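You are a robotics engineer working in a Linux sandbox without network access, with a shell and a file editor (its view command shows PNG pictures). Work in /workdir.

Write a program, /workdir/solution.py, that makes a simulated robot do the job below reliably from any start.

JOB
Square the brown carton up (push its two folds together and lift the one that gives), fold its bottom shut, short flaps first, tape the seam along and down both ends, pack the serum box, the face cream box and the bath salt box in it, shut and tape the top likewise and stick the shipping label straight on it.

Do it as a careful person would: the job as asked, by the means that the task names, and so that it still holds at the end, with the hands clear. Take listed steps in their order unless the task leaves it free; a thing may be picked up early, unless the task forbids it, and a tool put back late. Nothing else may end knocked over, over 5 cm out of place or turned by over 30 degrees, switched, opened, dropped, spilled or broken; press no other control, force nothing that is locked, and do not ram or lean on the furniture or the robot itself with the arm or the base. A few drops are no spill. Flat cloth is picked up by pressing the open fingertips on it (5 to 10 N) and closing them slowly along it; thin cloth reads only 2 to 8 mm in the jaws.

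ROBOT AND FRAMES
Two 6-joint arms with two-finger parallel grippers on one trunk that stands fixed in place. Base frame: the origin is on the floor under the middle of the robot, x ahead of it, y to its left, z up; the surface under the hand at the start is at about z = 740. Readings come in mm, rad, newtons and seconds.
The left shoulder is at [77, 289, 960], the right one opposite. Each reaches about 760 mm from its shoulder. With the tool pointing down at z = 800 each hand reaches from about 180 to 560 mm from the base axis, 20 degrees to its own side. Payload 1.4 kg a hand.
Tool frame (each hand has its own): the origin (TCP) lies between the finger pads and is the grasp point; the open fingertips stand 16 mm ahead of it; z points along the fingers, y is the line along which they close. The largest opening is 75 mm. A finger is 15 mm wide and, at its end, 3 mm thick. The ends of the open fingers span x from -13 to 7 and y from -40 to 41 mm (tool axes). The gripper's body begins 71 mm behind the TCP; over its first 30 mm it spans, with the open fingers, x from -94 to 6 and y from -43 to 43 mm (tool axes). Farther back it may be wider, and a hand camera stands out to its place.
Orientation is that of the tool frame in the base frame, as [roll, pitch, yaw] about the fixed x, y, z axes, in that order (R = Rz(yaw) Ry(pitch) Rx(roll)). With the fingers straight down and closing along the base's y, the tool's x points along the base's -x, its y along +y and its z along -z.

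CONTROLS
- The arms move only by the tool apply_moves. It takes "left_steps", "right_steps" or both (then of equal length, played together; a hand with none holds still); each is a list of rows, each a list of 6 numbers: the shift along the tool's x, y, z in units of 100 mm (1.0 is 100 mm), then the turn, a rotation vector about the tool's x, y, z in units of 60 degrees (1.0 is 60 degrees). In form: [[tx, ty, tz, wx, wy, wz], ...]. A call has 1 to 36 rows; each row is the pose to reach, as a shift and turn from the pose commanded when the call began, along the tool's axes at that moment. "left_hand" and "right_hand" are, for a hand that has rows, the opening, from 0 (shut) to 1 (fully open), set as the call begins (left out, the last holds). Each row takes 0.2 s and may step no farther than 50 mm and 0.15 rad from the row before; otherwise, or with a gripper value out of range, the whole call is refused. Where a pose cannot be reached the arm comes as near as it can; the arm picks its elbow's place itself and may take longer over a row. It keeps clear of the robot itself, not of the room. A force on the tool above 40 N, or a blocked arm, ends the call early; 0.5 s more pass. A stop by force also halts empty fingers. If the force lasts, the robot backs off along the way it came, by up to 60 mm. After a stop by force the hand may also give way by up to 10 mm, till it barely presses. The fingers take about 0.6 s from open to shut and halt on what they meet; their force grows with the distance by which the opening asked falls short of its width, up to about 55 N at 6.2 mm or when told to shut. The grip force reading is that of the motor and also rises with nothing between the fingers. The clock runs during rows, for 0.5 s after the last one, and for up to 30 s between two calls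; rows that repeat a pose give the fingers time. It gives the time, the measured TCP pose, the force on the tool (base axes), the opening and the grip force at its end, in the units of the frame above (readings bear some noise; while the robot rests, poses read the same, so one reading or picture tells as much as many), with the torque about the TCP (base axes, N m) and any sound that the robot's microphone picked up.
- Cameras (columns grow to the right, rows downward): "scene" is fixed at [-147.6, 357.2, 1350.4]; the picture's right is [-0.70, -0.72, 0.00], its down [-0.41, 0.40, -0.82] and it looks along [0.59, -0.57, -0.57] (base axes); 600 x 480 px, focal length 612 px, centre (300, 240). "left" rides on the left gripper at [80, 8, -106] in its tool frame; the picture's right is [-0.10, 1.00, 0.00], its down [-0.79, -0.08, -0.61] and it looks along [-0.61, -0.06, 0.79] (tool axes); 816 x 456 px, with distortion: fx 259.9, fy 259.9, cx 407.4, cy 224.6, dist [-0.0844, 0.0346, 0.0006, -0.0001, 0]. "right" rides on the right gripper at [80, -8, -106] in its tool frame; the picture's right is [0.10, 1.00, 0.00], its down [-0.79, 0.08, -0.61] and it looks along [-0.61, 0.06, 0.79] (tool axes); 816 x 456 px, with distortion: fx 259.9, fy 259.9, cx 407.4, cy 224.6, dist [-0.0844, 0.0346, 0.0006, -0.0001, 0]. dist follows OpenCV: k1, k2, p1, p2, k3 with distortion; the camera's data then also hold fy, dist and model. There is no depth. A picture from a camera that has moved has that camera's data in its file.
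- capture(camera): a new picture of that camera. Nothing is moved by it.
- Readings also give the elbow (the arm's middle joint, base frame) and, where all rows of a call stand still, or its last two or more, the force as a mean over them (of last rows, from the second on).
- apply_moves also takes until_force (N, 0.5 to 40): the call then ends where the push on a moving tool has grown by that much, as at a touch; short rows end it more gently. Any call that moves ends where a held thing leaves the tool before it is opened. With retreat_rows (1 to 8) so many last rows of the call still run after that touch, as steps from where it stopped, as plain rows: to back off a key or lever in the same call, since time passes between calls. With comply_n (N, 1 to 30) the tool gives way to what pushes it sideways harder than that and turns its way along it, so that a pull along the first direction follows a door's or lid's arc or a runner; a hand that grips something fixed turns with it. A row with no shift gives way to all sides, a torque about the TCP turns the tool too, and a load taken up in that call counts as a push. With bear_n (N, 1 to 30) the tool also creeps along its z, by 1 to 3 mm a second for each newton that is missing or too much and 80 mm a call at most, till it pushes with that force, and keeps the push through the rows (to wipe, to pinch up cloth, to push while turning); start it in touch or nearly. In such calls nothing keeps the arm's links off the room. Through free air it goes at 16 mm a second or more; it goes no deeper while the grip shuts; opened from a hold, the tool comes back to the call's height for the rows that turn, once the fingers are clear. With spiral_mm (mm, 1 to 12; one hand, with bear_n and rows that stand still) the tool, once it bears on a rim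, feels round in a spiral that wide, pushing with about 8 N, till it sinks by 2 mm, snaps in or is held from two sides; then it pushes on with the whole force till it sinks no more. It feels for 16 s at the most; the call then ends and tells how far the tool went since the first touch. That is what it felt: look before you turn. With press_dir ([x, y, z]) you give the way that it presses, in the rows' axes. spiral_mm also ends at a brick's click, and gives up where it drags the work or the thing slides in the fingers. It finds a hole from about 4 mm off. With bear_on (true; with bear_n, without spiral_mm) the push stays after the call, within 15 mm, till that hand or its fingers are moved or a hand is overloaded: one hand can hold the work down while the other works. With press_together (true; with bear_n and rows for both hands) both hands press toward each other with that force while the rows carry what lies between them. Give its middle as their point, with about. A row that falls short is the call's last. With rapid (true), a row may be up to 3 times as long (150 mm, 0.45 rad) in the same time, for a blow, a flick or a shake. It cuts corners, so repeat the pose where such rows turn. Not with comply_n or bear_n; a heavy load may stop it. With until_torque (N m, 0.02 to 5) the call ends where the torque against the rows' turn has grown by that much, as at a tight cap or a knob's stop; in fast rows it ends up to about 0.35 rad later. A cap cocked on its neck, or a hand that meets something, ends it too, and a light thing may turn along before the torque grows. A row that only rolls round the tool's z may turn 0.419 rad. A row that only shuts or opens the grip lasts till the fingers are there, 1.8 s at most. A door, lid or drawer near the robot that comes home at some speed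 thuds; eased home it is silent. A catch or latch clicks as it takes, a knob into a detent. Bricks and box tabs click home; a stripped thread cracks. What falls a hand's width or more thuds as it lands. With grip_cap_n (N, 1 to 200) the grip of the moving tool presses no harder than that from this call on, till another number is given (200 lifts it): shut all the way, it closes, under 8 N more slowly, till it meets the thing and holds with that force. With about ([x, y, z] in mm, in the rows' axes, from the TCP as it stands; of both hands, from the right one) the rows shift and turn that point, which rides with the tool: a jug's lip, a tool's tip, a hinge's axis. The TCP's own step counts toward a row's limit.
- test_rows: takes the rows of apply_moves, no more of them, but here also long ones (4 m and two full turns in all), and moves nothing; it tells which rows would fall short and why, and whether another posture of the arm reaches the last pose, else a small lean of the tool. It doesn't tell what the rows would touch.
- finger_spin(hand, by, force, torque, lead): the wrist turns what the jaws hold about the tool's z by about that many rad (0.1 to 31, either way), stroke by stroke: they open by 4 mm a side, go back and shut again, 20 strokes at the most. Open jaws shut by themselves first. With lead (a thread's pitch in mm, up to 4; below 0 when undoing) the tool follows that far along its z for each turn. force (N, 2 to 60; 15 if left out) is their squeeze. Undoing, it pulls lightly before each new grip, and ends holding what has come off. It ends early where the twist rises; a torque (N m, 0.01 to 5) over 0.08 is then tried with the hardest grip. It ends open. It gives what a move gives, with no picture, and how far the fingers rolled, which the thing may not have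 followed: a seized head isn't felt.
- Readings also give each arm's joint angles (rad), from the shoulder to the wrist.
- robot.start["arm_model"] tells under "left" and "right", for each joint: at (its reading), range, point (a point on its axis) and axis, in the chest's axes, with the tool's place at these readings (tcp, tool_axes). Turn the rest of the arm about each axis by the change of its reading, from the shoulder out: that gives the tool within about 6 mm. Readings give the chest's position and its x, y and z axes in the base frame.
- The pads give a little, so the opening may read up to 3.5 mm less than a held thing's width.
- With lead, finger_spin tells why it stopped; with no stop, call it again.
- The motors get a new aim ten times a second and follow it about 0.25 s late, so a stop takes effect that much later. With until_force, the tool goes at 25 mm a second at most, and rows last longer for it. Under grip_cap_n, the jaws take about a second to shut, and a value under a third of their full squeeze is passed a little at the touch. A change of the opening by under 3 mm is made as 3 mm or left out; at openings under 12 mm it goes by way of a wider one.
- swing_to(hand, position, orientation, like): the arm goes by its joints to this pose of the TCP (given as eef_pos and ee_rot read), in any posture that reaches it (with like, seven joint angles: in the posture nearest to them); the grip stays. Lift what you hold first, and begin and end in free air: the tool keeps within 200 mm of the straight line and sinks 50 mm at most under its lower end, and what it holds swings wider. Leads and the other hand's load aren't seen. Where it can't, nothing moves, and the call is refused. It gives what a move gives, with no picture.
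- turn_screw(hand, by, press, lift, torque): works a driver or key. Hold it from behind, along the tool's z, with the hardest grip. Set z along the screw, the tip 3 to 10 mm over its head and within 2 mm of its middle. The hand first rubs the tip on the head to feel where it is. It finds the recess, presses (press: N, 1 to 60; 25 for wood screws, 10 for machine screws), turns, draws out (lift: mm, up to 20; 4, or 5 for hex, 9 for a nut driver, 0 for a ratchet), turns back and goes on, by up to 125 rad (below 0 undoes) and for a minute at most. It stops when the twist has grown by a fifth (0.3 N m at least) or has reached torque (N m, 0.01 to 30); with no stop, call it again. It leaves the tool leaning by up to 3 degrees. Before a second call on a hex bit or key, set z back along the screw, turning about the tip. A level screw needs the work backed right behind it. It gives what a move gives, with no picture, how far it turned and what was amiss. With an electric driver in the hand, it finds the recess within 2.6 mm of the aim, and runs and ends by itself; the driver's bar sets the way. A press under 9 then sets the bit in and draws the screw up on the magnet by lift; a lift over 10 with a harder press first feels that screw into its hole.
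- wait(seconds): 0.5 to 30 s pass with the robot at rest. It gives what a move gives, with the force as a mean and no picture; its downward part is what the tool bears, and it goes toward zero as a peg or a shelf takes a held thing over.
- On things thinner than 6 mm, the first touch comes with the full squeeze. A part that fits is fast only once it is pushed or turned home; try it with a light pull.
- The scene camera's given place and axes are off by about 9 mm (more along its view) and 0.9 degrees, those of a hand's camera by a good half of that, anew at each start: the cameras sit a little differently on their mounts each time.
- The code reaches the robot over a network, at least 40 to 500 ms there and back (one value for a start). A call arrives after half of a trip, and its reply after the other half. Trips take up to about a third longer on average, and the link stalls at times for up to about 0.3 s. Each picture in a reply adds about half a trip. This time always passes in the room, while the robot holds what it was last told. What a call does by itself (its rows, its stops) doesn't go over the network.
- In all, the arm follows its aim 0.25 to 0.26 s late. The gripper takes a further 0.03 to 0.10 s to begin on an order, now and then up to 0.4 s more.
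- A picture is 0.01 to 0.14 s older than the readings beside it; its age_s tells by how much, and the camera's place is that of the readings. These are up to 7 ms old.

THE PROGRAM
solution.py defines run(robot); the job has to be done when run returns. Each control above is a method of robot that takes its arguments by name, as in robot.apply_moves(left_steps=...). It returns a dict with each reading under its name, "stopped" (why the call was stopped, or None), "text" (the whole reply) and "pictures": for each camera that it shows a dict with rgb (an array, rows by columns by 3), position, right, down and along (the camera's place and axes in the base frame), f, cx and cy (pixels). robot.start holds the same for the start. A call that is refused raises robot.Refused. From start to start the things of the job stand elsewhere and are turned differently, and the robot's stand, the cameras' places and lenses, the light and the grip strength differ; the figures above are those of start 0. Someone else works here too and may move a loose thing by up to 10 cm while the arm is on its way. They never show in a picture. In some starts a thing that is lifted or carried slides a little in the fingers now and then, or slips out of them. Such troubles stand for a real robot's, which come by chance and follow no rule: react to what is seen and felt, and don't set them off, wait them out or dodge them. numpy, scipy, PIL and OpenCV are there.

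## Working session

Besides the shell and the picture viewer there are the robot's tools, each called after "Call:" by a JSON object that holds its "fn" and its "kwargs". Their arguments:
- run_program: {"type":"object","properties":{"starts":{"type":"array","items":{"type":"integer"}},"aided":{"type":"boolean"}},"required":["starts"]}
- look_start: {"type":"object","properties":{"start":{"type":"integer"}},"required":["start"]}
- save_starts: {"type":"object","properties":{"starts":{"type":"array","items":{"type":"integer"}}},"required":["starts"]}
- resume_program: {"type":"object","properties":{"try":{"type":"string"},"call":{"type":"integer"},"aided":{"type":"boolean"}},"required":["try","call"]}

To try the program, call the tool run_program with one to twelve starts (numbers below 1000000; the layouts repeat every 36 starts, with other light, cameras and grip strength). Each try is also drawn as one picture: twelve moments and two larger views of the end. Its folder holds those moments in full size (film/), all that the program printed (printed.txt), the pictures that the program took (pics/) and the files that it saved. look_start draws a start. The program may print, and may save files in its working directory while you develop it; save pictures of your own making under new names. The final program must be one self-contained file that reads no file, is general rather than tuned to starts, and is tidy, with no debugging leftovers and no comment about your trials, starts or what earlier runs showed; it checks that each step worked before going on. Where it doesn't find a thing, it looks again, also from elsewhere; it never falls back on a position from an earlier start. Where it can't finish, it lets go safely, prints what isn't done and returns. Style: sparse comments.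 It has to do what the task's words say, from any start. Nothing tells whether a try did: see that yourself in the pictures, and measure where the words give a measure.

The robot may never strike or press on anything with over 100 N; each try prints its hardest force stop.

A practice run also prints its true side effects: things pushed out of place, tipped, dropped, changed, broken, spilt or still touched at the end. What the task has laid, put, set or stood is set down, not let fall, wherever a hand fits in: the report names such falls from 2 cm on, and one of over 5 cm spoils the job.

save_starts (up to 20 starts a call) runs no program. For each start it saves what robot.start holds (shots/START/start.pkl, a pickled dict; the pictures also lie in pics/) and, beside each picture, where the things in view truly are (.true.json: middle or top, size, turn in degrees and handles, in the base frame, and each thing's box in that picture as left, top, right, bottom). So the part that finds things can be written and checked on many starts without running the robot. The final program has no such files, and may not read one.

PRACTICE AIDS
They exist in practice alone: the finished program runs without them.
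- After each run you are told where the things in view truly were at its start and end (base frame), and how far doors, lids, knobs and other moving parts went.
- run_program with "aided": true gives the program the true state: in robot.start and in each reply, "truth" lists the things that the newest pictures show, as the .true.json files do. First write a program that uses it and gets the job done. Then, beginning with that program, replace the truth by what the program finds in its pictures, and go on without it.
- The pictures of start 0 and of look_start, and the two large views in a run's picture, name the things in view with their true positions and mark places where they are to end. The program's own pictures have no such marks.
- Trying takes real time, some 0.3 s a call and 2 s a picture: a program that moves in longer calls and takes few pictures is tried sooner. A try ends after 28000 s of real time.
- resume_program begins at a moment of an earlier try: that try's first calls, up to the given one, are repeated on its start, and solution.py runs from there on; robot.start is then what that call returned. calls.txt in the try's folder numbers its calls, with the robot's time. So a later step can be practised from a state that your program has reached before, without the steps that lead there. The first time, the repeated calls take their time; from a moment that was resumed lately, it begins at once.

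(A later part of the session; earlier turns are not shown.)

```bash
cd /workdir; cat w/t_heldstat.py; cat w/lat.py; python w/t_heldstat.py 107 | tail -50
```

```text
import re,glob,sys,numpy as np
np.set_printoptions(precision=1,suppress=True,linewidth=200)
R={'bottom':[],'top':[]}
for f in sorted(sum([glob.glob(f'/workdir/runs/{p}_start*/log.txt') for p in sys.argv[1:]],[])):
    end='bottom'
    for l in open(f):
        if 'taping its top' in l: end='top'
        m=re.search(r'HELD lateral above \[(.*?)\] seen \[(.*?)\] (\S+) (\d+) true \[(.*?)\]',l)
        if m:
            a,s,t=(np.array(eval(m[i])) for i in (1,2,5)); R[end].append(np.r_[a,s,t,float(m[3]),int(m[4])])
            if end=='top': print(f.split('/')[-2][-12:],a,s,t,m[3],m[4],end=' | ' if len(R[end])%2 else '\n')
print()
for k,A in R.items():
    A=np.array(A); print(k,len(A)); used=A[:,6]>.45
    for name,e in (('zero',0*A[:,:2]),('above',A[:,:2]),('seen',A[:,2:4]),('used',np.where(used[:,None],A[:,2:4],0))):
        d=e-A[:,4:6]; print('  ',name,'mean',d.mean(0),'sd',d.std(0),'max',d.max(0),'min',d.min(0))
    print('   share used',used.mean())
import sys,re,glob,numpy as np
for d in sorted(sum([glob.glob(f'/workdir/runs/{p}_start*') for p in sys.argv[1:]],[])):
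    L=open(d+'/log.txt').read().split('\n'); yaw=-45; out=''
    for i,l in enumerate(L):
        m=re.search(r'track \w+ \[(-?\d+), (-?\d+), (-?\d+)',l)
        if m: yaw=int(m[3])
        if ' held | ' in l and 'flap held' not in l:
            if out: print(out)
            out=d.split('/')[-1].replace('_start',':')[4:]+' '+re.search(r'e=(\S+)/',l)[1]
        m=re.search(r"roller (-?\d+) (-?\d+) (-?\d+)",l)
        if m:
            u,v,z=map(int,m.groups()); s='r'*l.count('rip')+'S'*l.count('snap')
            t=re.search(r'truly \[(.*?)\].*gun (?:\(\[(.*?)\])?',L[i+1])
            if t:
                dx,dy,dw=map(int,t[1].split(',')); a=np.radians(yaw); cv=-dx*np.sin(a)+dy*np.cos(a)+u*np.radians(dw); gz=int(t[2].split(',')[2])-29 if t[2] else 0
                out+=f' | {u},{z}: {v}{-gz:+d}{-cv:+.0f}={v-gz-cv:.0f}{s}'
            elif 20<u<100: out+=f' | ov {v}{s}'
        if 'TAPE' in l: out+=' '+l.split('TAPE')[1].replace(' ','')
    print(out)
107_start40 [1 2] [ 0 -1] [-3 -1] 0.56 44 | 107_start48 [-2  0] [-3 -1] [-3 -1] 0.49 36
107_start49 [ 1 -1] [4 7] [ 1 -1] 0.59 37 | 107_start50 [1 4] [5 9] [-1  0] 0.42 40
107_start50 [-1  0] [ 8 10] [-3 -2] 0.38 41 | 107_start52 [1 2] [ 9 11] [0 1] 0.52 35
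107_start53 [4 4] [5 6] [ 0 -1] 0.71 39 | 107_start54 [3 4] [ 6 11] [2 2] 0.56 37
107_start55 [-1  0] [6 7] [0 0] 0.58 34 | 107_start57 [-1  1] [2 1] [-1  0] 0.52 39
107_start58 [3 4] [3 2] [1 1] 0.46 34 | 107_start65 [0 0] [ 2 -1] [0 0] 0.43 40
107_start76 [ 0 -1] [-2 -1] [-3 -4] 0.49 40 | 
bottom 13
   zero mean [1.7 1.7] sd [3.5 4.2] max [ 8. 11.] min [-3. -4.]
   above mean [2.8 2.2] sd [5.1 4. ] max [17. 11.] min [-2. -3.]
   seen mean [-2.5 -2.4] sd [1.9 2.1] max [1. 1.] min [-7. -7.]
   used mean [-2.5 -2.4] sd [1.9 2.1] max [1. 1.] min [-7. -7.]
   share used 1.0
top 13
   zero mean [0.8 0.5] sd [1.7 1.4] max [3. 4.] min [-2. -2.]
   above mean [1.5 1.9] sd [1.5 1.5] max [4. 5.] min [-1.  0.]
   seen mean [4.2 5.1] sd [3.  4.3] max [11. 12.] min [ 0. -1.]
   used mean [3.1 3.7] sd [2.4 3.7] max [ 9. 10.] min [0. 0.]
   share used 0.7692307692307693
```

```bash
cd /workdir; cat lib/b_motion.py
```

```text
from a_geom import *
def trace(*a):  #D
    f = lambda w, i=0: w.arm.hand[0] + ':' + ','.join(f'{k[:4]}{m[i]:.1f}' for k, m in w.margins.items())  #D
    print('   ', *[f(x) if isinstance(x, Ways) else f(*x) if isinstance(x, tuple) and isinstance(x[0], Ways) else np.round(x, 1).tolist() if isinstance(x, (np.ndarray, float, np.floating)) else x for x in a], flush=True)  #D


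# ---------------------------------------------------------------- moving

STIFFNESS = np.array([80.0, 80, 80, 10, 10, 10])
STICTION = np.array([.005, .012, .011, .010, .008, .007])
NO_FORCE = np.zeros(3)


class Failed(Exception):
    pass


class Stopped(Failed):
    pass


class Moved(Failed):
    pass


class Arm:
    """One arm: its calibration, what it was told, and what it holds."""

    def __init__(self, hand):
        self.hand = hand
        self.base, self.offset, self.mount = np.eye(4), np.zeros(6), nominal_mount(hand)
        self.q = self.read = self.command = self.aim = None
        self.opening = self.width = 75.0
        self.push, self.play, self.gripping = NO_FORCE, np.zeros(6), False
        self.wood = np.zeros(3, np.float32)
        self.release()

    def hold(self, balls, weight=0.0, centre=NO_FORCE, lever=NO_FORCE):
        self.held, self.weight, self.centre, self.lever = balls, weight, centre, lever

    def release(self):
        self.hold(np.zeros((0, 4)))

    def tool(self, q):
        return self.base @ fk(self.hand, q + self.offset)

    @property
    def at(self):
        return self.tool(self.q)

    @property
    def goal(self):
        return self.tool(self.aim)

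    def solve(self, T):
        """Joint readings for a true tool pose, and their least distance to a limit."""
        q, spare = ik(self.hand, inv(self.base) @ T)
        q = q - self.offset
        return q, np.minimum(np.minimum(q - Q_LO, Q_HI - q).min(-1), 1.5 * spare)

    def eased(self, T):
        """The pose, leaned as little as it takes to bring it within reach."""
        side, lean = grid_of(range(0, 360, 45), range(0, 25, 6)).T
        leaned = pose(T[:3, 3], rot(heading(side), lean) @ T[:3, :3])
        return leaned[np.argmax(np.minimum(self.solve(leaned)[1], 0.12) - 0.001 * lean)]

    def balls(self, q, opening=None):
        return arm_balls(self.hand, q + self.offset, np.r_[hand_balls(self.width if opening is None else opening), self.held], self.base)

    def reckoned(self, q, opening):
        """The spheres without the calibration; by these the robot judges whether the arm would meet itself."""
        return arm_balls(self.hand, q, np.r_[hand_balls(opening), self.held])

    def lag(self, q, force):
        """How far the soft joints give under a force of the tool and the weight that it carries."""
        points, axes, T = links(self.hand, q)
        levers = lambda p: np.cross(axes, ((T[..., :3, 3] + spun(T, p))[..., None, :] - points) / 1000)
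        return (dot(levers(self.lever), force[..., None, :]) + self.weight * levers(self.centre)[..., 2]) / STIFFNESS

    def bearable(self, T, force):
        """The force, lessened so that the wrist does not give far enough to count as blocked."""
        q = self.solve(T)[0]
        turn = apart(fk(self.hand, q), fk(self.hand, q + self.lag(q, force)))[1]
        return force * (0.27 / np.maximum(turn, 0.27))[..., None]

    def told(self, T, force):
        """The reckoned spheres round the bare arm when it is commanded to press."""
        q = self.solve(T)[0]
        return arm_balls(self.hand, np.clip(q + self.lag(q, force), Q_LO, Q_HI), hand_balls(26.0))

    def order(self, q, force):
        self.play = np.clip(self.play + 1.5 * (q - self.aim), -STICTION, STICTION)
        self.aim, self.push = q, force
        return fk(self.hand, np.clip(q + self.play + self.lag(q, force), Q_LO + .01, Q_HI - .01))

    def exerted(self):  #D
        idle = self.lag(self.q, NO_FORCE)  #D
        J = np.array([self.lag(self.q, e) - idle for e in np.eye(3)]).T  #D
        return np.linalg.lstsq(J, ik(self.hand, self.command)[0] - self.q - self.play - idle, rcond=None)[0]  #D


class Ways:
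    """Candidate tool paths (candidates x keys) of one arm, scored by their worst margin; 1 is ample."""

    def __init__(self, arm, T, opening=0.0, count=600):
        q, room = arm.solve(T)
        keep = np.argsort(-room.min(1))[:max(int((room.min(1) > 0.08).sum()), 10)]
        self.arm, self.T, self.index, self.count, self.opening = arm, T[keep], keep, count, opening
        self.balls = arm.balls(q[keep], opening)
        self.margins = {"reach": room[keep].min(1) / 0.25, "trunk": trunk_gap(arm.reckoned(q[keep], opening)).min(1) / 12}
        self.bonus = -0.12 * np.abs(q[keep, 0] - arm.aim).max(-1)

    def clear(self, name, boxes, mm, keys=slice(None), first=0):
        self.margins[name] = clearance(self.balls[:, keys, first:], boxes).min(1) / mm
        return self.prune()

    def slope(self, touched, keys, give=0.0):
        """The fingers have to stand off what their tips touch."""
        far = np.minimum(np.linalg.norm(hand_balls(0)[4:, :3] - TIP, axis=1), 70)
        gaps = [box_gap(self.balls[:, k, 4:4 + len(far)], *b) / far for k, b in zip(keys, touched)]
        self.margins["slope"] = (np.min(gaps, (0, 2)) + give) / 0.25
        return self.prune()

    def pressing(self, force, keys=slice(None)):
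        """The arm has to be able to press with this force."""
        force = self.arm.bearable(self.T[:, keys], force)
        self.margins["trunk"] = np.minimum(self.margins["trunk"], trunk_gap(self.arm.told(self.T[:, keys], force)).min(1) / 10)
        strength = np.linalg.norm(force, axis=-1).min(1)
        self.bonus += 0.25 * (strength - strength.max())
        return self.prune()

    def score(self):
        M = np.array(list(self.margins.values()))
        return np.minimum(M.min(0), 1.3) + 0.2 * np.minimum(M, 2).mean(0) + self.bonus

    def prune(self, count=None):
        keep = np.argsort(-self.score())[:count or self.count]
        self.T, self.balls, self.index, self.bonus = self.T[keep], self.balls[keep], self.index[keep], self.bonus[keep]
        self.margins = {k: m[keep] for k, m in self.margins.items()}
        return self

    def margin(self, i=0):
        return np.min([m[i] for m in self.margins.values()], 0)

    def by_group(self, groups, size):
        """The best margin in each group of size candidates."""
        best = np.full(groups, -9.0)
        np.maximum.at(best, self.index // size, self.margin(slice(None)))
        return best

    def best(self):
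        trace('way', self.arm.hand, self)  #D
        if self.margin() < 0:
            raise Failed("the hand cannot get there")
        return list(self.T[0])


def best_pair(a, b, keys=(-1,)):
    """The best two ways of the two arms that keep apart."""
    ia, ib = (np.unique(np.geomspace(1, len(w.T), 36).astype(int) - 1) for w in (a, b))
    joints = lambda w, i: w.arm.solve(w.T[i][:, [min(k, w.T.shape[1] - 1) for k in keys]])[0]
    A, B = (w.arm.reckoned(joints(w, i), w.opening)[:, :, ::2] for w, i in ((a, ia), (b, ib)))
    gap = np.array([ball_gap(one, B).min(1) for one in A])
    sa, sb = a.score()[ia][:, None], b.score()[ib][None]
    i, j = np.unravel_index(np.argmax(np.minimum(np.minimum(sa, sb), (gap - 28) / 22) + 0.3 * (sa + sb)), gap.shape)
    trace('pair', round(float(gap[i, j])), (a, ia[i]), (b, ib[j]))  #D
    if min(a.margin(ia[i]), b.margin(ib[j]), gap[i, j] - 15) < 0:
        raise Failed("the hands cannot get there")
    return a.T[ia[i]], b.T[ib[j]]


POINTING = orientations(-Z, 96)


def fingertip_paths(points, normals, turns=None, facing=0.15):
    """Poses of shut fingers whose tips touch a surface at the points, in all orientations that face it."""
    R = POINTING[:, None] if turns is None else (turns[:, None] @ POINTING[None, :, None]).reshape(-1, len(points), 3, 3)
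    R = np.broadcast_to(R, (len(R), len(points), 3, 3))
    R = R[(dot(R[..., 2], normals) < -facing).all(1)]
    return touching(points, normals, R)


def touching(points, normals, R):
    tips = TIP_CORNERS @ np.swapaxes(R, -1, -2)
    middle = tips.mean(-2)
    sunk = dot(tips, normals[..., None, :]).min(-1) - dot(middle, normals)
    return pose(points - middle - sunk[..., None] * normals, R)


def touch_ways(arm, paths, touched, boxes, facing=0.6):
    """Ways of the shut fingertips along any of the paths, on the level tops of the touched boxes."""
    w = Ways(arm, np.concatenate([fingertip_paths(p, np.tile(Z, (len(p), 1)), facing=facing) for p in paths]))
    w.bonus -= 0.8 * w.T[:, 0, 2, 2]
    return w.clear("room", boxes, 20).slope(touched, range(len(touched)), 0.1)


def resting_pose(hand):
    return pose([300, 380 * SIDE[hand], 980], frame([0.2, 0, -1], -X))


class Mover:
    def __init__(self, robot):
        self.robot, self.heard, self.berth = robot, "", 35.0
        self.arms = {h: Arm(h) for h in HANDS}
        self.left, self.right = self.arms["left"], self.arms["right"]
        self.rng = np.random.default_rng(0)
        self.note(robot.start)
        for arm in self.arms.values():
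            arm.command, arm.aim = arm.read, arm.q

    def note(self, reply):
        for h, arm in self.arms.items():
            if h + "_eef_pos" in reply:
                arm.read = pose(reply[h + "_eef_pos"], Rotation.from_euler("xyz", reply[h + "_ee_rot"]).as_matrix())
                arm.q, arm.opening = np.delete(reply[h + "_joint angles"], 2), reply[h + "_opening"]
        return reply

    def call(self, name, **args):
        return self.note(getattr(self.robot, name)(**args))

    def play(self, paths, grips=None, hold=0, **options):
        """Runs lists of (joint readings, force) as rows."""
        grips = grips or {}
        paths = {h: paths.get(h) or [(self.arms[h].aim, self.arms[h].push)] for h in {*paths, *grips}}
        if not paths:
            return
        count = max(map(len, paths.values())) + hold
        keys = {h: [self.arms[h].order(*p[min(i, len(p) - 1)]) for i in range(count)] for h, p in paths.items()}
        for h, width in grips.items():
            self.arms[h].width, self.arms[h].gripping = width, False
            options[h + "_hand"] = width / 75.0
        rows, resumes = self.rows(keys), 4
        while rows:
            steps = {}
            for h, p in rows.items():
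                D = inv(self.arms[h].command) @ np.array(p[:36])
                steps[h + "_steps"] = np.c_[D[:, :3, 3] / 100, rotvec(D[:, :3, :3]) / (np.pi / 3)].tolist()
                self.arms[h].command = p[:36][-1]
            reply = self.call("apply_moves", **steps, **options)
            self.heard += "".join(line for line in reply["text"].splitlines() if line.startswith("heard"))
            if not reply["stopped"] and "out of reach" not in reply["text"]:
                rows = {h: p[36:] for h, p in rows.items() if p[36:]}
                continue
            # A stop resets the commands of both arms. A hand that only touched a thing may also be said to have lost it.
            lost = re.search(r"row (\d+) \((\w+) hand\): the held thing", reply["stopped"] or "")
            if not (lost and resumes) or self.arms[lost[2]].gripping:
                self.berth += 12 * ("other arm" in reply["text"])
                self.settle()
                raise Stopped(reply["stopped"] or "a pose is out of reach")
            left = {h: p[min(int(lost[1]), len(p)) - 1:] for h, p in rows.items()}
            keys = {h: left.get(h) or [arm.command] * len(next(iter(left.values()))) for h, arm in self.arms.items()}
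            self.resync()
            rows, resumes = self.rows({h: [blend(self.arms[h].command, p[0], 0.5)] + p for h, p in keys.items()}), resumes - 1

    def rows(self, keys):
        """The commands that lead through the keys in steps that are allowed."""
        limit = np.array([49.0, 0.148])
        legs = {h: list(zip([self.arms[h].command] + p, p)) for h, p in keys.items()}
        parts = np.max([[np.max(apart(*leg) / limit) for leg in p] for p in legs.values()], 0).astype(int) + 1
        return {h: [blend(*leg, (j + 1) / n) for leg, n in zip(p, parts) for j in range(n)] for h, p in legs.items()}

    def resync(self):
        """Sets the arms' commands to where they stand."""
        for arm in self.arms.values():
            arm.command = arm.read
            with contextlib.suppress(self.robot.Refused):
                self.call("swing_to", hand=arm.hand, position=arm.read[:3, 3].tolist(), like=np.insert(arm.q, 2, 0.0).tolist(),
                          orientation=Rotation.from_matrix(arm.read[:3, :3]).as_euler("xyz").tolist())

    def settle(self):
        self.resync()
        for arm in self.arms.values():
            arm.aim, arm.push, arm.play = arm.q, NO_FORCE, np.zeros(6)

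    def grip(self, hand, force, hold, **goal):
        self.go(grips={hand: 0}, hold=hold, options=dict(grip_cap_n=force), **goal)
        self.arms[hand].gripping = True
        return self.arms[hand].opening

    def ungrip(self, hand, opening, hold, **goal):
        self.go(grips={hand: opening}, hold=hold, options=dict(grip_cap_n=200), **goal)

    def go(self, mm=35.0, rad=0.12, rows=1, grips=None, hold=0, options=None, **goals):
        """Straight moves, in step for both hands, through lists of poses or of (pose, force)."""
        legs = {}
        for h, G in goals.items():
            G = [g if isinstance(g, tuple) else (g, NO_FORCE) for g in (G if isinstance(G, list) else [G])]
            legs[h] = [(self.arms[h].goal, self.arms[h].push)] + G
        paths = {h: [] for h in legs}
        for i in range(max(map(len, legs.values()), default=1) - 1):
            moving = {h: L[i:i + 2] for h, L in legs.items() if i + 1 < len(L)}
            n = max([rows] + [int(np.ceil(np.max(apart(a[0], b[0]) / np.array([mm, rad])))) for a, b in moving.values()])
            for h, ((A, f), (B, g)) in moving.items():
                for s in np.arange(1, n + 1) / n:
                    paths[h].append((self.arms[h].solve(blend(A, B, s))[0], f + (g - f) * s))
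        self.play(paths, grips, hold, **(options or {}))

    def curve(self, arm, goal, boxes, other, opening, margin=25.0):
        """A joint-space curve to goal that keeps off the boxes and the other arm, and how badly it fails to."""
        s = np.linspace(0, 1, 25)[:, None]
        line, bows = arm.aim + s * (goal - arm.aim), np.c_[3 * s * (1 - s) ** 2, 3 * s * s * (1 - s)]

        def gaps(Q):
            B, own = arm.balls(Q, opening), arm.reckoned(Q, opening)
            gap = np.minimum(clearance(B, boxes), trunk_gap(own) + 10)
            return B, gap if other is None else np.minimum(gap, ball_gap(own, other) - self.berth)

        ends, end_gaps = gaps(line[[0, -1]])

        def cost(bend):
            Q = np.clip(line + bows @ bend, np.minimum(Q_LO + .05, line), np.maximum(Q_HI - .05, line))
            Q[..., 2] = np.maximum(Q[..., 2], np.minimum(0.55, line[:, 2]))
            B, gap = gaps(Q)
            away = [np.linalg.norm(B[..., ::6, :3] - e[::6, :3], axis=-1).min(-1) for e in ends]
            need = np.minimum(margin, np.minimum(end_gaps[0] + 0.15 * away[0], end_gaps[1] + 0.15 * away[1]) - 2)
            T = fk(arm.hand, Q)
            mm, rad = apart(T[..., 1:, :, :], T[..., :-1, :, :])
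            short = np.maximum(need - gap, 0)
            return np.maximum(mm / 45, rad / 0.14).sum(-1) + short.sum(-1) + 2 * short.max(-1), short.max(-1), Q

        best = [c[0] for c in cost(np.zeros((1, 2, 6)))]
        for attempt in range(4):
            if best[1] < 4 + 2 * attempt:
                break
            mean, spread = np.zeros((2, 6)), np.full((2, 6), 0.3 + 0.15 * attempt)
            for _ in range(7):
                bend = mean + spread * self.rng.standard_normal((40, 2, 6))
                bend[0] = mean
                total, short, Q = cost(bend)
                elite = np.argsort(total)[:6]
                mean, spread = bend[elite].mean(0), 0.5 * spread + 0.4 * bend[elite].std(0)
                if total[elite[0]] < best[0]:
                    best = [total[elite[0]], short[elite[0]], Q[elite[0]]]
        return best[2], best[1]

    def travel(self, boxes, grips=None, **goals):
        """Free moves round the obstacles, of both hands at once where they can pass each other."""
        grips = grips or {}
        wide = {h: max(arm.width, grips.get(h, 0)) for h, arm in self.arms.items()}
        goal = {h: self.arms[h].solve(T)[0] for h, T in goals.items()}
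        shape = lambda h, q: self.arms[h].reckoned(q, wide[h])
        if len(goal) == 2:
            plan = {h: self.curve(self.arms[h], goal[h], boxes, None, wide[h]) for h in HANDS}
            gap = ball_gap(*(shape(h, plan[h][0]) for h in HANDS))
            if gap.min() < min(self.berth + 23, gap[0] - 2, gap[-1] - 2):
                first = max(HANDS, key=lambda h: ball_gap(shape(h, plan[h][0]), shape(OTHER[h], self.arms[OTHER[h]].aim)).min())
                for h in (first, OTHER[first]):
                    self.travel(boxes, {k: v for k, v in grips.items() if k == h}, **{h: goals[h]})
                return
        else:
            plan = {h: self.curve(self.arms[h], goal[h], boxes, shape(OTHER[h], self.arms[OTHER[h]].aim), wide[h]) for h in goal}
        if max(short for _, short in plan.values()) > 18:
            raise Failed("no free way for the arm")
        steps = [apart(T[1:], T[:-1]) for T in (fk(h, Q) for h, (Q, _) in plan.items())]
        time = np.r_[0, np.cumsum(np.max([np.maximum(mm / 45, rad / 0.135) for mm, rad in steps], 0) + 1e-6)]
        when = np.linspace(0, time[-1], int(time[-1]) + 2)[1:]
        paths = {h: [(q, NO_FORCE) for q in np.array([np.interp(when, time, c) for c in Q.T]).T] for h, (Q, _) in plan.items()}
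        # Fingers shut only when they are well away from everything.
        shutting, gap = [h for h, g in grips.items() if g < self.arms[h].width - 5], np.full(len(when), 50.0)
        for h in shutting:
            Q = np.array([self.arms[h].aim] + [q for q, _ in paths[h][:-1]] if h in paths else [self.arms[h].aim])
            gap = np.minimum(gap, clearance(self.arms[h].balls(Q, 0.0)[:, :4], boxes))
        away = int(np.argmax([gap[i:i + 4].min() for i in range(len(gap))]))
        if away:
            self.play({h: p[:away] for h, p in paths.items()}, {h: g for h, g in grips.items() if h not in shutting})
        self.play({h: p[away:] for h, p in paths.items()}, grips, max(3 + away - len(when), 0) if shutting else 0)
```

```bash
cd /workdir; cat lib/h_square.py
```

```text
from g_pack import *


# ---------------------------------------------------------------- squaring the carton up

FLAT_BALLS = ground_balls(-110, 260, -126, 126)
RISING_ANGLES = np.array([0.0, 30, 60, 99])
# The fold's angle and the push on it, along and down. Past upright, only the push down keeps the carton from sliding.
CREASING = np.array([[80, 3.2, 1.5], [90, 2.8, 4], [99, 1.9, 7.5], [108, 1, 7], [117, 0.3, 6.5], [126, 0, 6], [136, 0, 6.5]])
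OVER = np.array([14.0, 0, 56])


def backing_poses():
    """The left fingertips on the table at the near fold, in the flat carton's frame."""
    tilt, pitch, twist = grid_of((32, 40), (0, 12), (-15, 0, 15)).T
    R = rot(Z, twist) @ rot(X, pitch) @ rot(Y, -tilt) @ frame(-Z, -Y)
    return touching(np.array([[-134.0, 0, 35], [-112, 0, 0]]), Z, R[:, None]), -0.01 * (tilt + pitch + np.abs(twist))


FOLD_TURNS = grid_of((0, 12, 24, 34), (-12, 0, 12))
AT_FOLD = (rot(Z, FOLD_TURNS[:, 1]) @ rot(X, FOLD_TURNS[:, 0]))[:, None] @ frame(-Z, -Y)


def lifting_poses(angles):
    """The shut right fingertips at the far fold as it rises."""
    a = np.radians(angles)
    tips = np.c_[112 + 150 * np.cos(a) + np.interp(angles, [0, 15], [0, 3]), 0 * a, np.maximum(150 * np.sin(a) - 2.5, 2)]
    return touching(tips, Z, np.broadcast_to(AT_FOLD, (len(AT_FOLD), len(a), 3, 3)))


def straddling_poses(angles):
    """The open right hand astride that fold, one finger behind it and one on top."""
    a, R = np.radians(angles), rot(Y, 18) @ AT_FOLD
    behind = np.c_[114 + 150 * np.cos(a) - 23 / np.tan(np.maximum(a, 1.25)), 0 * a, 150 * np.sin(a) - 19]
    outer = np.sign(R[..., :1, 1]) * R[..., 1]
    return touching(behind - 37.5 * outer, Z, np.broadcast_to(R, (len(R), len(a), 3, 3)))


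def between(a, b, steps):
    """Places of the flat carton on its way from a to each of b, turning about its middle."""
    a, b = (np.r_["-1", p[..., :2] + 75 * heading(p[..., 2])[..., :2], p[..., 2:]] for p in (a, b))
    P = a + np.linspace(0, 1, steps)[:, None] * (b - a)[..., None, :]
    return P - 75 * heading(P[..., 2])


class Squarer(Packer):
    def square_ways(self, places, *but):
        ways = []
        rising = np.concatenate([lifting_poses(RISING_ANGLES), shifted(straddling_poses(np.array([26.0, 80, 136])), np.outer([1, 0, 0], OVER))], 1)
        for arm, (local, bonus) in ((self.left, backing_poses()), (self.right, (rising, -0.01 * np.abs(FOLD_TURNS).sum(1)))):
            T = (placed(places)[..., None, None, :, :] @ local).reshape(-1, local.shape[1], 4, 4)
            w = Ways(arm, T, 0.0, len(T))
            w.bonus, w.size = bonus[w.index % len(local)], len(local)
            ways.append(w.clear("room", self.things("flat carton", *but), 20, slice(2)))
        return ways

    def flat_margins(self, P, *but):
        """How well the carton can be squared up at each of these places."""
        support = np.minimum(P[:, 0] - 85, np.minimum(P[:, 0] - 135 * heading(P[:, 2])[:, 0], P[:, 0] + 200 * heading(P[:, 2])[:, 0]) - 10)
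        room = clearance(moved_balls(placed(P), ground_balls(-175, 100, -126, 126, 55)), self.things("flat carton", *but))
        return np.min([w.by_group(len(P), w.size) for w in self.square_ways(P, *but)] + [1 + (support - self.edge) / 30, room / 15], 0)

    def tip_margin(self, p, *but):
        return self.tip_ways(p, ON_FLAPS, "flat carton", *but).margin() + 0.2

    def flat_place(self):
        """The best place for squaring the carton up and tipping it, and its margin."""
        now, best = self.places["flat carton"], np.array([480.0, -240, -82])
        for steps in (grid_of(range(-50, 51, 25), range(-125, 151, 25), range(-16, 17, 8)), grid_of(*[range(-16, 17, 8)] * 2, range(-6, 7, 3))):
            P = np.r_[[now], best + steps]
            path = moved_balls(placed(between(now, P, 5)), FLAT_BALLS)
            gaps = clearance(path, self.things(*MOVABLE))
            margin = np.minimum(self.flat_margins(P, *SIZES), 1 + np.min(gaps - np.minimum(gaps[:, :1], 20), 1) / 18)
            in_the_way = sum(clearance(path, [outline(name, self.places[name])]).min(1) < 10 for name in SIZES)
            in_the_way += sum(np.linalg.norm(P[:, :2] - 170 * heading(P[:, 2])[:, :2] - self.places[name][:2], axis=1) < 105 for name in SIZES)
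            cost = 0.03 * in_the_way + np.linalg.norm((P - now) * [1, 1, 2], axis=1) / 2000 + np.abs(P[:, 2] + 75) / 400
            cost[0] -= 0.15
            short = np.argsort(cost - np.minimum(margin, 1.05))[:40]
            margin[short] = np.minimum(margin[short], [self.tip_margin(p, *SIZES) for p in P[short]])
            i = short[np.argmin((cost - np.minimum(margin, 1.05))[short])]
            best = P[i]
        trace('flat', now, best, margin[i])  #D
        return best, margin[i]

    def drag_ways(self, hand, path, spots):
        points = [(placed(path) @ np.r_[u, v, 11, 1])[:, :3] for u, v in spots]
        return touch_ways(self.arms[hand], points, [outline("flat carton", p) for p in path], self.things("flat carton"))

    def drag(self, goal):
        """Slides the flat carton under the fingertips: with both hands, which turns it too, or else with the right."""
        now = self.places["flat carton"]
        path = between(now, goal, 4)
        ways = [self.drag_ways("left", path, [(-75, -25), (-75, 25), (-30, 0)]), self.drag_ways("right", path, [(225, 0), (170, 0)])]
        if min(w.margin() for w in ways) > 0.35:
            paths = dict(zip(HANDS, best_pair(*ways, (0, -1))))
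        else:
            path = between(now, path[-1] + 75 * (heading(goal[2]) - heading(now[2])) + (now - goal) * Z, 4)
            paths = dict(right=self.drag_ways("right", path, [(75, 0)]).best())
        above = {"left": resting_pose("left"), **{h: shifted(T[0], 45 * Z) for h, T in paths.items()}}
        self.approach("flat carton", lambda: self.travel(self.around(), dict.fromkeys(paths, 0), **above), list(paths), 25)
        self.go(mm=12, rows=3, **{h: [T[0], (T[0], -6 * Z)] for h, T in paths.items()})
        pull = {h: 3 * unit(T[-1][:3, 3] - T[0][:3, 3] + 1e-3) for h, T in paths.items()}
        self.go(mm=14, hold=2, **{h: [(K, pull[h] - 6 * Z) for K in T[1:-1]] + [(T[-1], -6 * Z)] for h, T in paths.items()})
        self.show('dragged')  #D
        for _ in range(3):
            behind = {h: (put(T[-1], TIP) - put(self.arms[h].at, TIP)) * [1, 1, 0] for h, T in paths.items()}
            if max(map(np.linalg.norm, behind.values())) < 7:
                break
            self.go(rows=3, hold=1, **{h: (shifted(self.arms[h].goal, 0.8 * d), -6 * Z) for h, d in behind.items()})
            self.show('further')  #D
        self.places["flat carton"] = path[-1]
        self.go(rows=2, **{h: [self.arms[h].at, shifted(T[-1], 45 * Z)] for h, T in paths.items()})

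    def arrange(self):
        """Takes the gun and the boxes out of the way. Gives a place for the flat carton where both hands reach its folds, and its margin."""
        self.leftmost = max(self.places[name][1] for name in SIZES)
        self.gun_home = self.places["gun"]
        self.move_gun(self.parking())
        self.stands = {rim: self.best_stand(rim) for rim in (ON_FLAPS, ON_BOTTOM)}
        (goal, margin), now = self.flat_place(), self.places["flat carton"]
        zone = lambda p, middle, half: (placed(p) @ pose([*middle, 0]), np.array([*half, 60.0]))
        zones = [zone(goal, (-160, 0), (88, 95)), zone(goal, (50, 0), (225, 140)), zone(self.lying_place(*MOVABLE), (0, -32), (150, 130))]
        zones += [zone(p, (0, 0), (150, 115)) for p in self.stands.values()]
        self.clear_away(zones + [zone(p, (75, 0), (193, 134)) for p in between(now, goal, 5)[1:]])
        return goal, margin

    def draw_in(self, goal, margin):
        def fits(least):
            p = self.places["flat carton"]
            near = np.linalg.norm((p - goal) * [1, 1, 2]) < 9
            return min(self.flat_margins(p[None])[0], self.tip_margin(p)) > (min(least, 0.15) if near else least)

        self.persist(lambda: self.drag(goal), lambda: self.locate("flat carton"), lambda: fits(min(0.7, 0.6 * margin)), 4, lambda: fits(0))

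    def crack(self, back, lifted, u):
        """Pushes the folds together in short shoves, ever harder, until the far one gives and rises along its arc."""
        fold = pose(self.right.at[:3, 3], lifted(0)[:3, :3])
        slip = (fold[:3, 3] - lifted(0)[:3, 3]) @ u * u
        backing = lambda force: (back, force * u - (4 + force / 8) * Z)
        shove = lambda force, lift: (shifted(fold, lift * Z), (0.5 + force * lift / 370) * Z - force * u)
        width = apart(self.left.at, self.right.at)[0]
        self.go(rows=2, left=[backing(8), backing(13)], right=[shove(8, 8), shove(13, 18)])
        for peak, rows in ((30, 2), (32, 3), (34, 3)):
            steps = [(0.75 * peak, 22), *[(peak, lift) for lift in np.linspace(27, 33, rows)], (12, 38)]
            self.go(mm=20, left=[backing(force) for force, _ in steps] + [backing(7), backing(7)],
                    right=[shove(*step) for step in steps] + [(shifted(lifted(a), slip), self.raising(a, u, 7)) for a in (24, 40)])
            narrower = width - apart(self.left.at, self.right.at)[0]
            self.show(f'shove {peak} {narrower:.0f}')  #D
            if narrower > 48:
                raise Failed("the fingers slip off the fold")
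            if narrower > 16:
                return slip
            self.go(rows=3, left=backing(13), right=shove(13, 18))
        self.go(rows=2, left=[backing(5)], right=[shove(5, 0), fold])
        raise Failed("the folds do not give")

    @staticmethod
    def raising(angle, u, force):
        return -force * unit(u * (220 + 150 * np.cos(np.radians(angle))) + 150 * np.sin(np.radians(angle)) * Z)

    def square(self):
        """Pushes the two folds together, lifts the far one and takes it past upright, since the creases spring back."""
        flat = self.carton is None
        place, first = (self.places["flat carton"], 0.0) if flat else (self.carton.state[:3], 90 - self.carton.shear)
        F, u = placed(place), heading(place[2])
        left, right = self.square_ways(place[None])
        above, back = left.best()
        right.best()
        lifted, astride = (lambda angle, poses=poses: F @ poses(np.array([angle], float))[right.index[0], 0] for poses in (lifting_poses, straddling_poses))
        over = lambda: shifted(astride(max(first - 10, 12)), spun(F, OVER))
        near = dict(left=above, right=shifted(lifted(0), 24 * u + 35 * Z) if flat else over())
        go = lambda: self.travel(self.around(), dict(left=0, right=0 if flat else 75), **near)
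        self.approach("flat carton", go, HANDS, 7) if flat else self.approach_carton(go, HANDS)
        self.go(mm=14, left=shifted(back, 8 * Z - 22 * u), right=shifted(near["right"], -27 * flat * Z))
        self.go(mm=4, left=[shifted(back, -22 * u), (shifted(back, -22 * u), -4 * Z)], right=shifted(near["right"], -35 * flat * Z))
        if flat:
            self.go(rows=4, hold=1, left=(back, 4 * u - 5 * Z), right=(lifted(0), -5 * u))
            self.show('touch')  #D
            back = pose(self.left.at[:3, 3], back[:3, :3])
            F, first = shifted(F, self.crack(back, lifted, u)), 36.0
            self.carton = Lying(np.r_[F[:2, 3], place[2]], ON_FLAPS)
            del self.places["flat carton"]
            self.go(left=(back, 2 * u - 4 * Z), right=[(lifted(a), self.raising(a, u, 3)) for a in (55, 70, 85, 99)] +
                    [shifted(lifted(a), 6 * u) for a in (85, 70, 55, 42)] + [shifted(lifted(first), 25 * u), over()])
        self.go(rows=2, grips=dict(right=75), left=(back, 2 * u - 4 * Z), right=[over(), shifted(over(), -OVER[2] * Z)])
        self.show('astride')  #D
        keys = [(astride(angle), -along * u - down * Z) for angle, along, down in CREASING]
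        self.go(mm=20, right=[(astride(a), self.raising(a, u, 2.5)) for a in np.arange(max(first - 8, 14), 75, 12)] + [k for k in keys[:3]])
        self.show('99')  #D
        self.go(left=[shifted(back, 10 * Z - 10 * u), shifted(back, 70 * Z - 55 * u), shifted(back, 150 * Z - 130 * u)])
        self.go(mm=14, right=keys[3:-1])
        self.go(mm=5, hold=1, right=keys[-1])
        self.show('136')  #D
        self.call("wait", seconds=self.creasing)
        self.creasing += 8
        self.go(mm=20, right=[(T, 0.6 * force) for T, force in keys[-2:2:-1]] + [astride(97), shifted(astride(92), 20 * u + 55 * Z)])

    def track_squared(self):
        c = self.carton
        if c is None:
            return self.locate("flat carton")
        views = self.sight(corners(*c.bulk()[0], 25))
        self.carton, share, _ = self.likeliest(views, [c, *c.variants()], 80, 15)
        if share < 0.4:
            self.places["flat carton"], self.carton = c.state[:3], None
            if not self.spot("flat carton", views, 130, 30):
                self.carton = Lying(self.places.pop("flat carton"), ON_FLAPS)
                self.track()

    def square_up(self):
        def act():
            if self.carton is None:
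                self.draw_in(*plan)
            self.square()

        plan, self.creasing = self.arrange(), 9.0
        self.persist(act, self.track_squared, lambda: self.carton and self.carton.shear < 4)
        self.stand_up()
```

```bash
cd /workdir; cat lib/b4_carton.py; cat lib/j_job.py
```

```text
from b3_find import *


# ---------------------------------------------------------------- the carton

ON_FLAPS, ON_BOTTOM = TABLE + 177, TABLE + 103


class Carton:
    """The carton standing on the table. Its upper flaps are L, R (short) and F, B (long); 0 is upright, 90 shut."""

    period, patches, faint = 180, (), 0.42
    spread = np.array([20.0, 20, 10, 3, 8, 8, 8, 8])

    def __init__(self, place, rim, **angles):
        self.rim, self.state = rim, np.r_[place[:3], 0.0, [angles.get(k, 0.0) for k in "LRFB"]]

    @property
    def state(self):
        return np.r_[self.centre, self.yaw, self.shear, [self.angle[k] for k in "LRFB"]]

    @state.setter
    def state(self, p):
        self.centre, self.yaw, self.shear, self.angle = np.array(p[:2], float), p[2], p[3], dict(zip("LRFB", p[4:]))
        self.u, self.v, self.across = heading(self.yaw), heading(self.yaw + 90), heading(self.yaw + 90 - self.shear)

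    def at(self, state):
        other = copy.copy(self)
        other.state = state
        return other

    def variants(self):
        """The carton as it may be if the last step has gone otherwise."""
        usual = np.array([(0, 0, -6, -6), (90, 90, -10, -10), (90, 90, -10, 42), (90, 90, 42, 42)])
        leaning = [self.at(np.r_[self.state[:3], shear, self.state[4:]]) for shear in (0, 13) if self.rim == ON_FLAPS and abs(shear - self.shear) > 6]
        return leaning + [self.at(np.r_[self.state[:3], 0, angles]) for angles in usual if np.abs(angles - self.state[4:]).sum() > 40]

    def merit(self, views):
        """What speaks for this state, apart from its edges."""
        return 0.0

    def point(self, u, v, up=0.0):
        return np.r_[self.centre, self.rim + up] + u * self.u + v * self.v

    def hinge(self, name):
        """Middle of the hinge, the way out, and half the hinge's length."""
        sign = 1 if name in "RB" else -1
        if name in "LR":
            return self.point(111.7 * sign, 0, -4), sign * heading(self.yaw - self.shear), 73
        return self.point(0, 0) + 76.7 * sign * self.across, sign * self.v, 110

    def flap_axes(self, name, angle):
        """Direction from the hinge to the free edge, and the outer normal."""
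        out, a = self.hinge(name)[1], np.radians(np.asarray(angle, float))[..., None]
        return np.cos(a) * Z - np.sin(a) * out, np.cos(a) * out + np.sin(a) * Z

    def flap(self, name, angle=None):
        at, _, half = self.hinge(name)
        d, n = self.flap_axes(name, self.angle[name] if angle is None else angle)
        return box(at + 37.5 * d, frame(n, d), [37.5, half, 2])

    def flap_grasp(self, name, angle, along, radius, skew, flip):
        """Tool poses that pinch a flap; at a skew of 0 they come over its edge, at -90 from its end at L or F."""
        (d, n), s, side = self.flap_axes(name, angle), np.radians(skew)[:, None], self.u if name in "FB" else self.across
        z = -np.cos(s) * d - np.sin(s) * side
        at = self.hinge(name)[0] + np.multiply.outer(along, side) + np.multiply.outer(radius, d)
        return pose(at, frame(z, flip[:, None] * np.cross(n, z)))

    def wall(self, name):
        at, out, half = self.hinge(name)
        height = (at[2] - TABLE) / 2
        return box(at - height * Z, frame(out, Z), [height, half + 2, 2])

    def parts(self, but=""):
        return [self.wall(k) for k in "LRFB"] + [self.flap(k) for k in "LRFB" if k not in but]

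    def bulk(self):
        top = self.rim + 75 * max(np.cos(np.radians(min(self.angle[k], 90))) for k in "LRFB")
        return [box(np.r_[self.centre, (top + TABLE) / 2], rot(Z, self.yaw), [113.5, 78.5, (top - TABLE) / 2])] + \
            [self.flap(k) for k in "LRFB" if self.angle[k] < -4]

    def flap_edges(self, name, angle):
        at, out, half = self.hinge(name)
        d, n = self.flap_axes(name, angle)
        a, b = (at + 0.5 * n + s * (half - 2) * np.cross(Z, out) for s in (-1, 1))
        return [[a + 76 * d, b + 76 * d], [a + 6 * d, a + 76 * d], [b + 6 * d, b + 76 * d], [a + out, b + out]]

    def model(self, p):
        c = self.at(p)
        edges = [edge for k in "LRFB" for edge in c.flap_edges(k, c.angle[k])[:3 + (self.angle[k] > 25)]]
        feet = np.array([c.point(0, 0, TABLE + 1 - c.rim) + 113 * a * c.u + 78 * b * c.across for a, b in ((1, 1), (1, -1), (-1, -1), (-1, 1))])
        return np.r_[edges, loop(feet), np.stack([feet, feet + (c.rim - TABLE - 4) * Z], 1)], c.parts()


class Sealed(Carton):
    """The standing carton with its upper flaps taped shut."""

    faint = 0.2

    def __init__(self, place, rim):
        super().__init__(place, rim, **dict.fromkeys("LRFB", 90.0))

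    def variants(self):
        return []

    def model(self, p):
        edges, solid = block(-113, 113, -78, 78, 1, self.rim - TABLE + 1)
        return carried(placed(p), edges, [solid])

    def merit(self, views):
        return 0.25 * np.nan_to_num(self.tape_shares(views)[0])

    def tape_shares(self, views):
        """How much of the seam, and of the end walls below it, shows the tape's colour; nan where they are not seen."""
        lines = [[self.point(u, 0, 1) for u in range(-100, 101, 10)]]
        lines += [[self.point(114 * s, 0, -down) for down in range(10, 41, 6)] for s in (-1, 1)]
        shares = []
        for line in lines:
            P, marks = np.array(line)[:, None] + np.array([-62, -50, -6, 0, 6, 50, 62])[:, None] * self.v, np.full(len(line), np.nan)
            for v in views:
                seen, blue = v.shows(P, self.model(self.state)[1]).all(1), v.colours(v.project(P)) @ [-1, 0, 1]
                if np.linalg.norm(v.project(P[0, 3]) - v.project(P[-1, 3])) > 7:
                    marks[seen] = np.fmax(marks, np.sort(blue[:, [0, 1, 5, 6]])[:, 1] - blue[:, 2:5].mean(1) > 0.07)[seen]
            shares.append(np.nanmean(marks) if np.isfinite(marks).sum() > 3 else np.nan)
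        return np.array(shares)


class Lying(Carton):
    """The carton on its wall F, with its upper flaps toward the robot. Its centre is that of this wall."""

    def variants(self):
        return [self.at(np.r_[self.state[:3], shear, 0, 0, 0, 0]) for shear in (0, 18, 36, 54) if self.rim == ON_FLAPS and abs(shear - self.shear) > 8]

    def bulk(self):
        depth = self.rim - TABLE - 50.5
        lean = 78 * np.sin(np.radians(self.shear))
        return [box(np.r_[self.centre, TABLE + 79] + (depth - 126) / 2 * self.v + lean * self.u, rot(Z, self.yaw),
                    [113.5 + abs(lean), (depth + 126) / 2, 79])]

    def model(self, p):
        laid = pose(78.5 * heading(90 - p[3])[[0, 2, 1]], rot(X, 90)) @ pose([0, 0, 50.5 - self.rim])
        return carried(placed(p) @ laid, *super().model(np.r_[0, 0, 0, p[3:]]))


def support(views, edges, solids, others):
    """How much the pictures speak for each of several sets of edges, which are cut up alike."""
    counts = pieces(edges[0])[2]
    P, D = (np.concatenate(part) for part in zip(*(pieces(e, counts)[:2] for e in edges)))
    total = np.zeros(len(P))
    for v in views:
        seen = v.shows(P, others, solids)
        if seen.any():
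            at, normal, worth = v.edges_near(P[seen], D[seen], 5)
            miss = dot(v.project(P[seen]) - at, normal) * np.linalg.norm(P[seen] - v.eye, axis=1) / v.K[0, 0]
            total[seen] += np.clip((worth - Carton.faint) / 0.45, 0, 1) * np.exp(-0.5 * (miss / 3) ** 2) - 0.27
    return total.reshape(len(edges), -1).sum(1)


def follow(views, carton, span, turn, others=()):
    """The carton as the pictures show it near its last state, the share of its edges that was found, and their number."""
    refit = lambda c, p, *reaches: fit(views, c.model, p, c.spread, others, reaches, c.faint)
    last, angles = carton.state, np.arange(-34.0, 112, 2)
    starts = [last] + [p for p, _ in search(views, carton, last, span, turn)]
    carton = carton.at(max((refit(carton, p, 12, 8, 5) for p in starts), key=lambda f: f[1] + carton.at(f[0]).merit(views))[0])
    for k in "FBLR" if type(carton) is Carton else "":
        worth = support(views, np.array([carton.flap_edges(k, a)[:3] for a in angles]), carton.parts(k), others)
        carton.angle[k] = angles[np.argmax(worth - np.minimum(0.1 * np.abs(angles - last[4 + "LRFB".index(k)]), 3))]
    p, share, count = refit(carton, carton.state, 8, 6, 5, 3.5)
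    return carton.at(p), share + 0.5 * carton.at(p).merit(views), count
from i_label import *


# ---------------------------------------------------------------- the job

class Job(Labeller):
    carried = None

    def pack_all(self):
        for name in PACKED:
            self.pack(name)

    def steps(self):
        return [("finding the things", self.survey),
                ("squaring the carton up", self.square_up),
                ("folding its bottom shut", self.fold_flaps),
                ("taping its bottom", self.tape),
                ("turning it upright", self.turn_over),
                ("packing the boxes", self.pack_all),
                ("folding its top shut", self.fold_flaps),
                ("taping its top", self.tape),
                ("sticking the label on", self.label)]

    def tidy_up(self):
        """Sets down what the hands hold, puts the gun back and takes the hands away."""
        chores = [("setting the box down", lambda: self.carried and self.box_check(self.carried[1])),
                  ("laying the tape gun down", lambda: len(self.right.held) and (self.back_off(), self.drop_check())),
                  ("putting the tape gun back", lambda: hasattr(self, "gun_home") and self.return_gun()),
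                  ("clearing the hands", lambda: self.travel(self.around(), **{h: resting_pose(h) for h in HANDS}))]
        return [name for name, chore in chores if not self.works(name, chore)]

    def works(self, name, step):
        try:
            trace('=====', name)  #D
            step()
            return True
        except Exception as why:
            import traceback; isinstance(why, Failed) or print(traceback.format_exc())  #D
            print(f"{name} failed: {why}")
            return False

    def run(self):
        steps = self.steps()
        while steps and self.works(*steps[0]):
            steps.pop(0)
        if steps:
            self.works("letting go", self.withdraw)
        undone = [name for name, _ in steps] + self.tidy_up()
        print("not done: " + ", ".join(undone) if undone else "done")


def run(robot):
    Job(robot).run()
```

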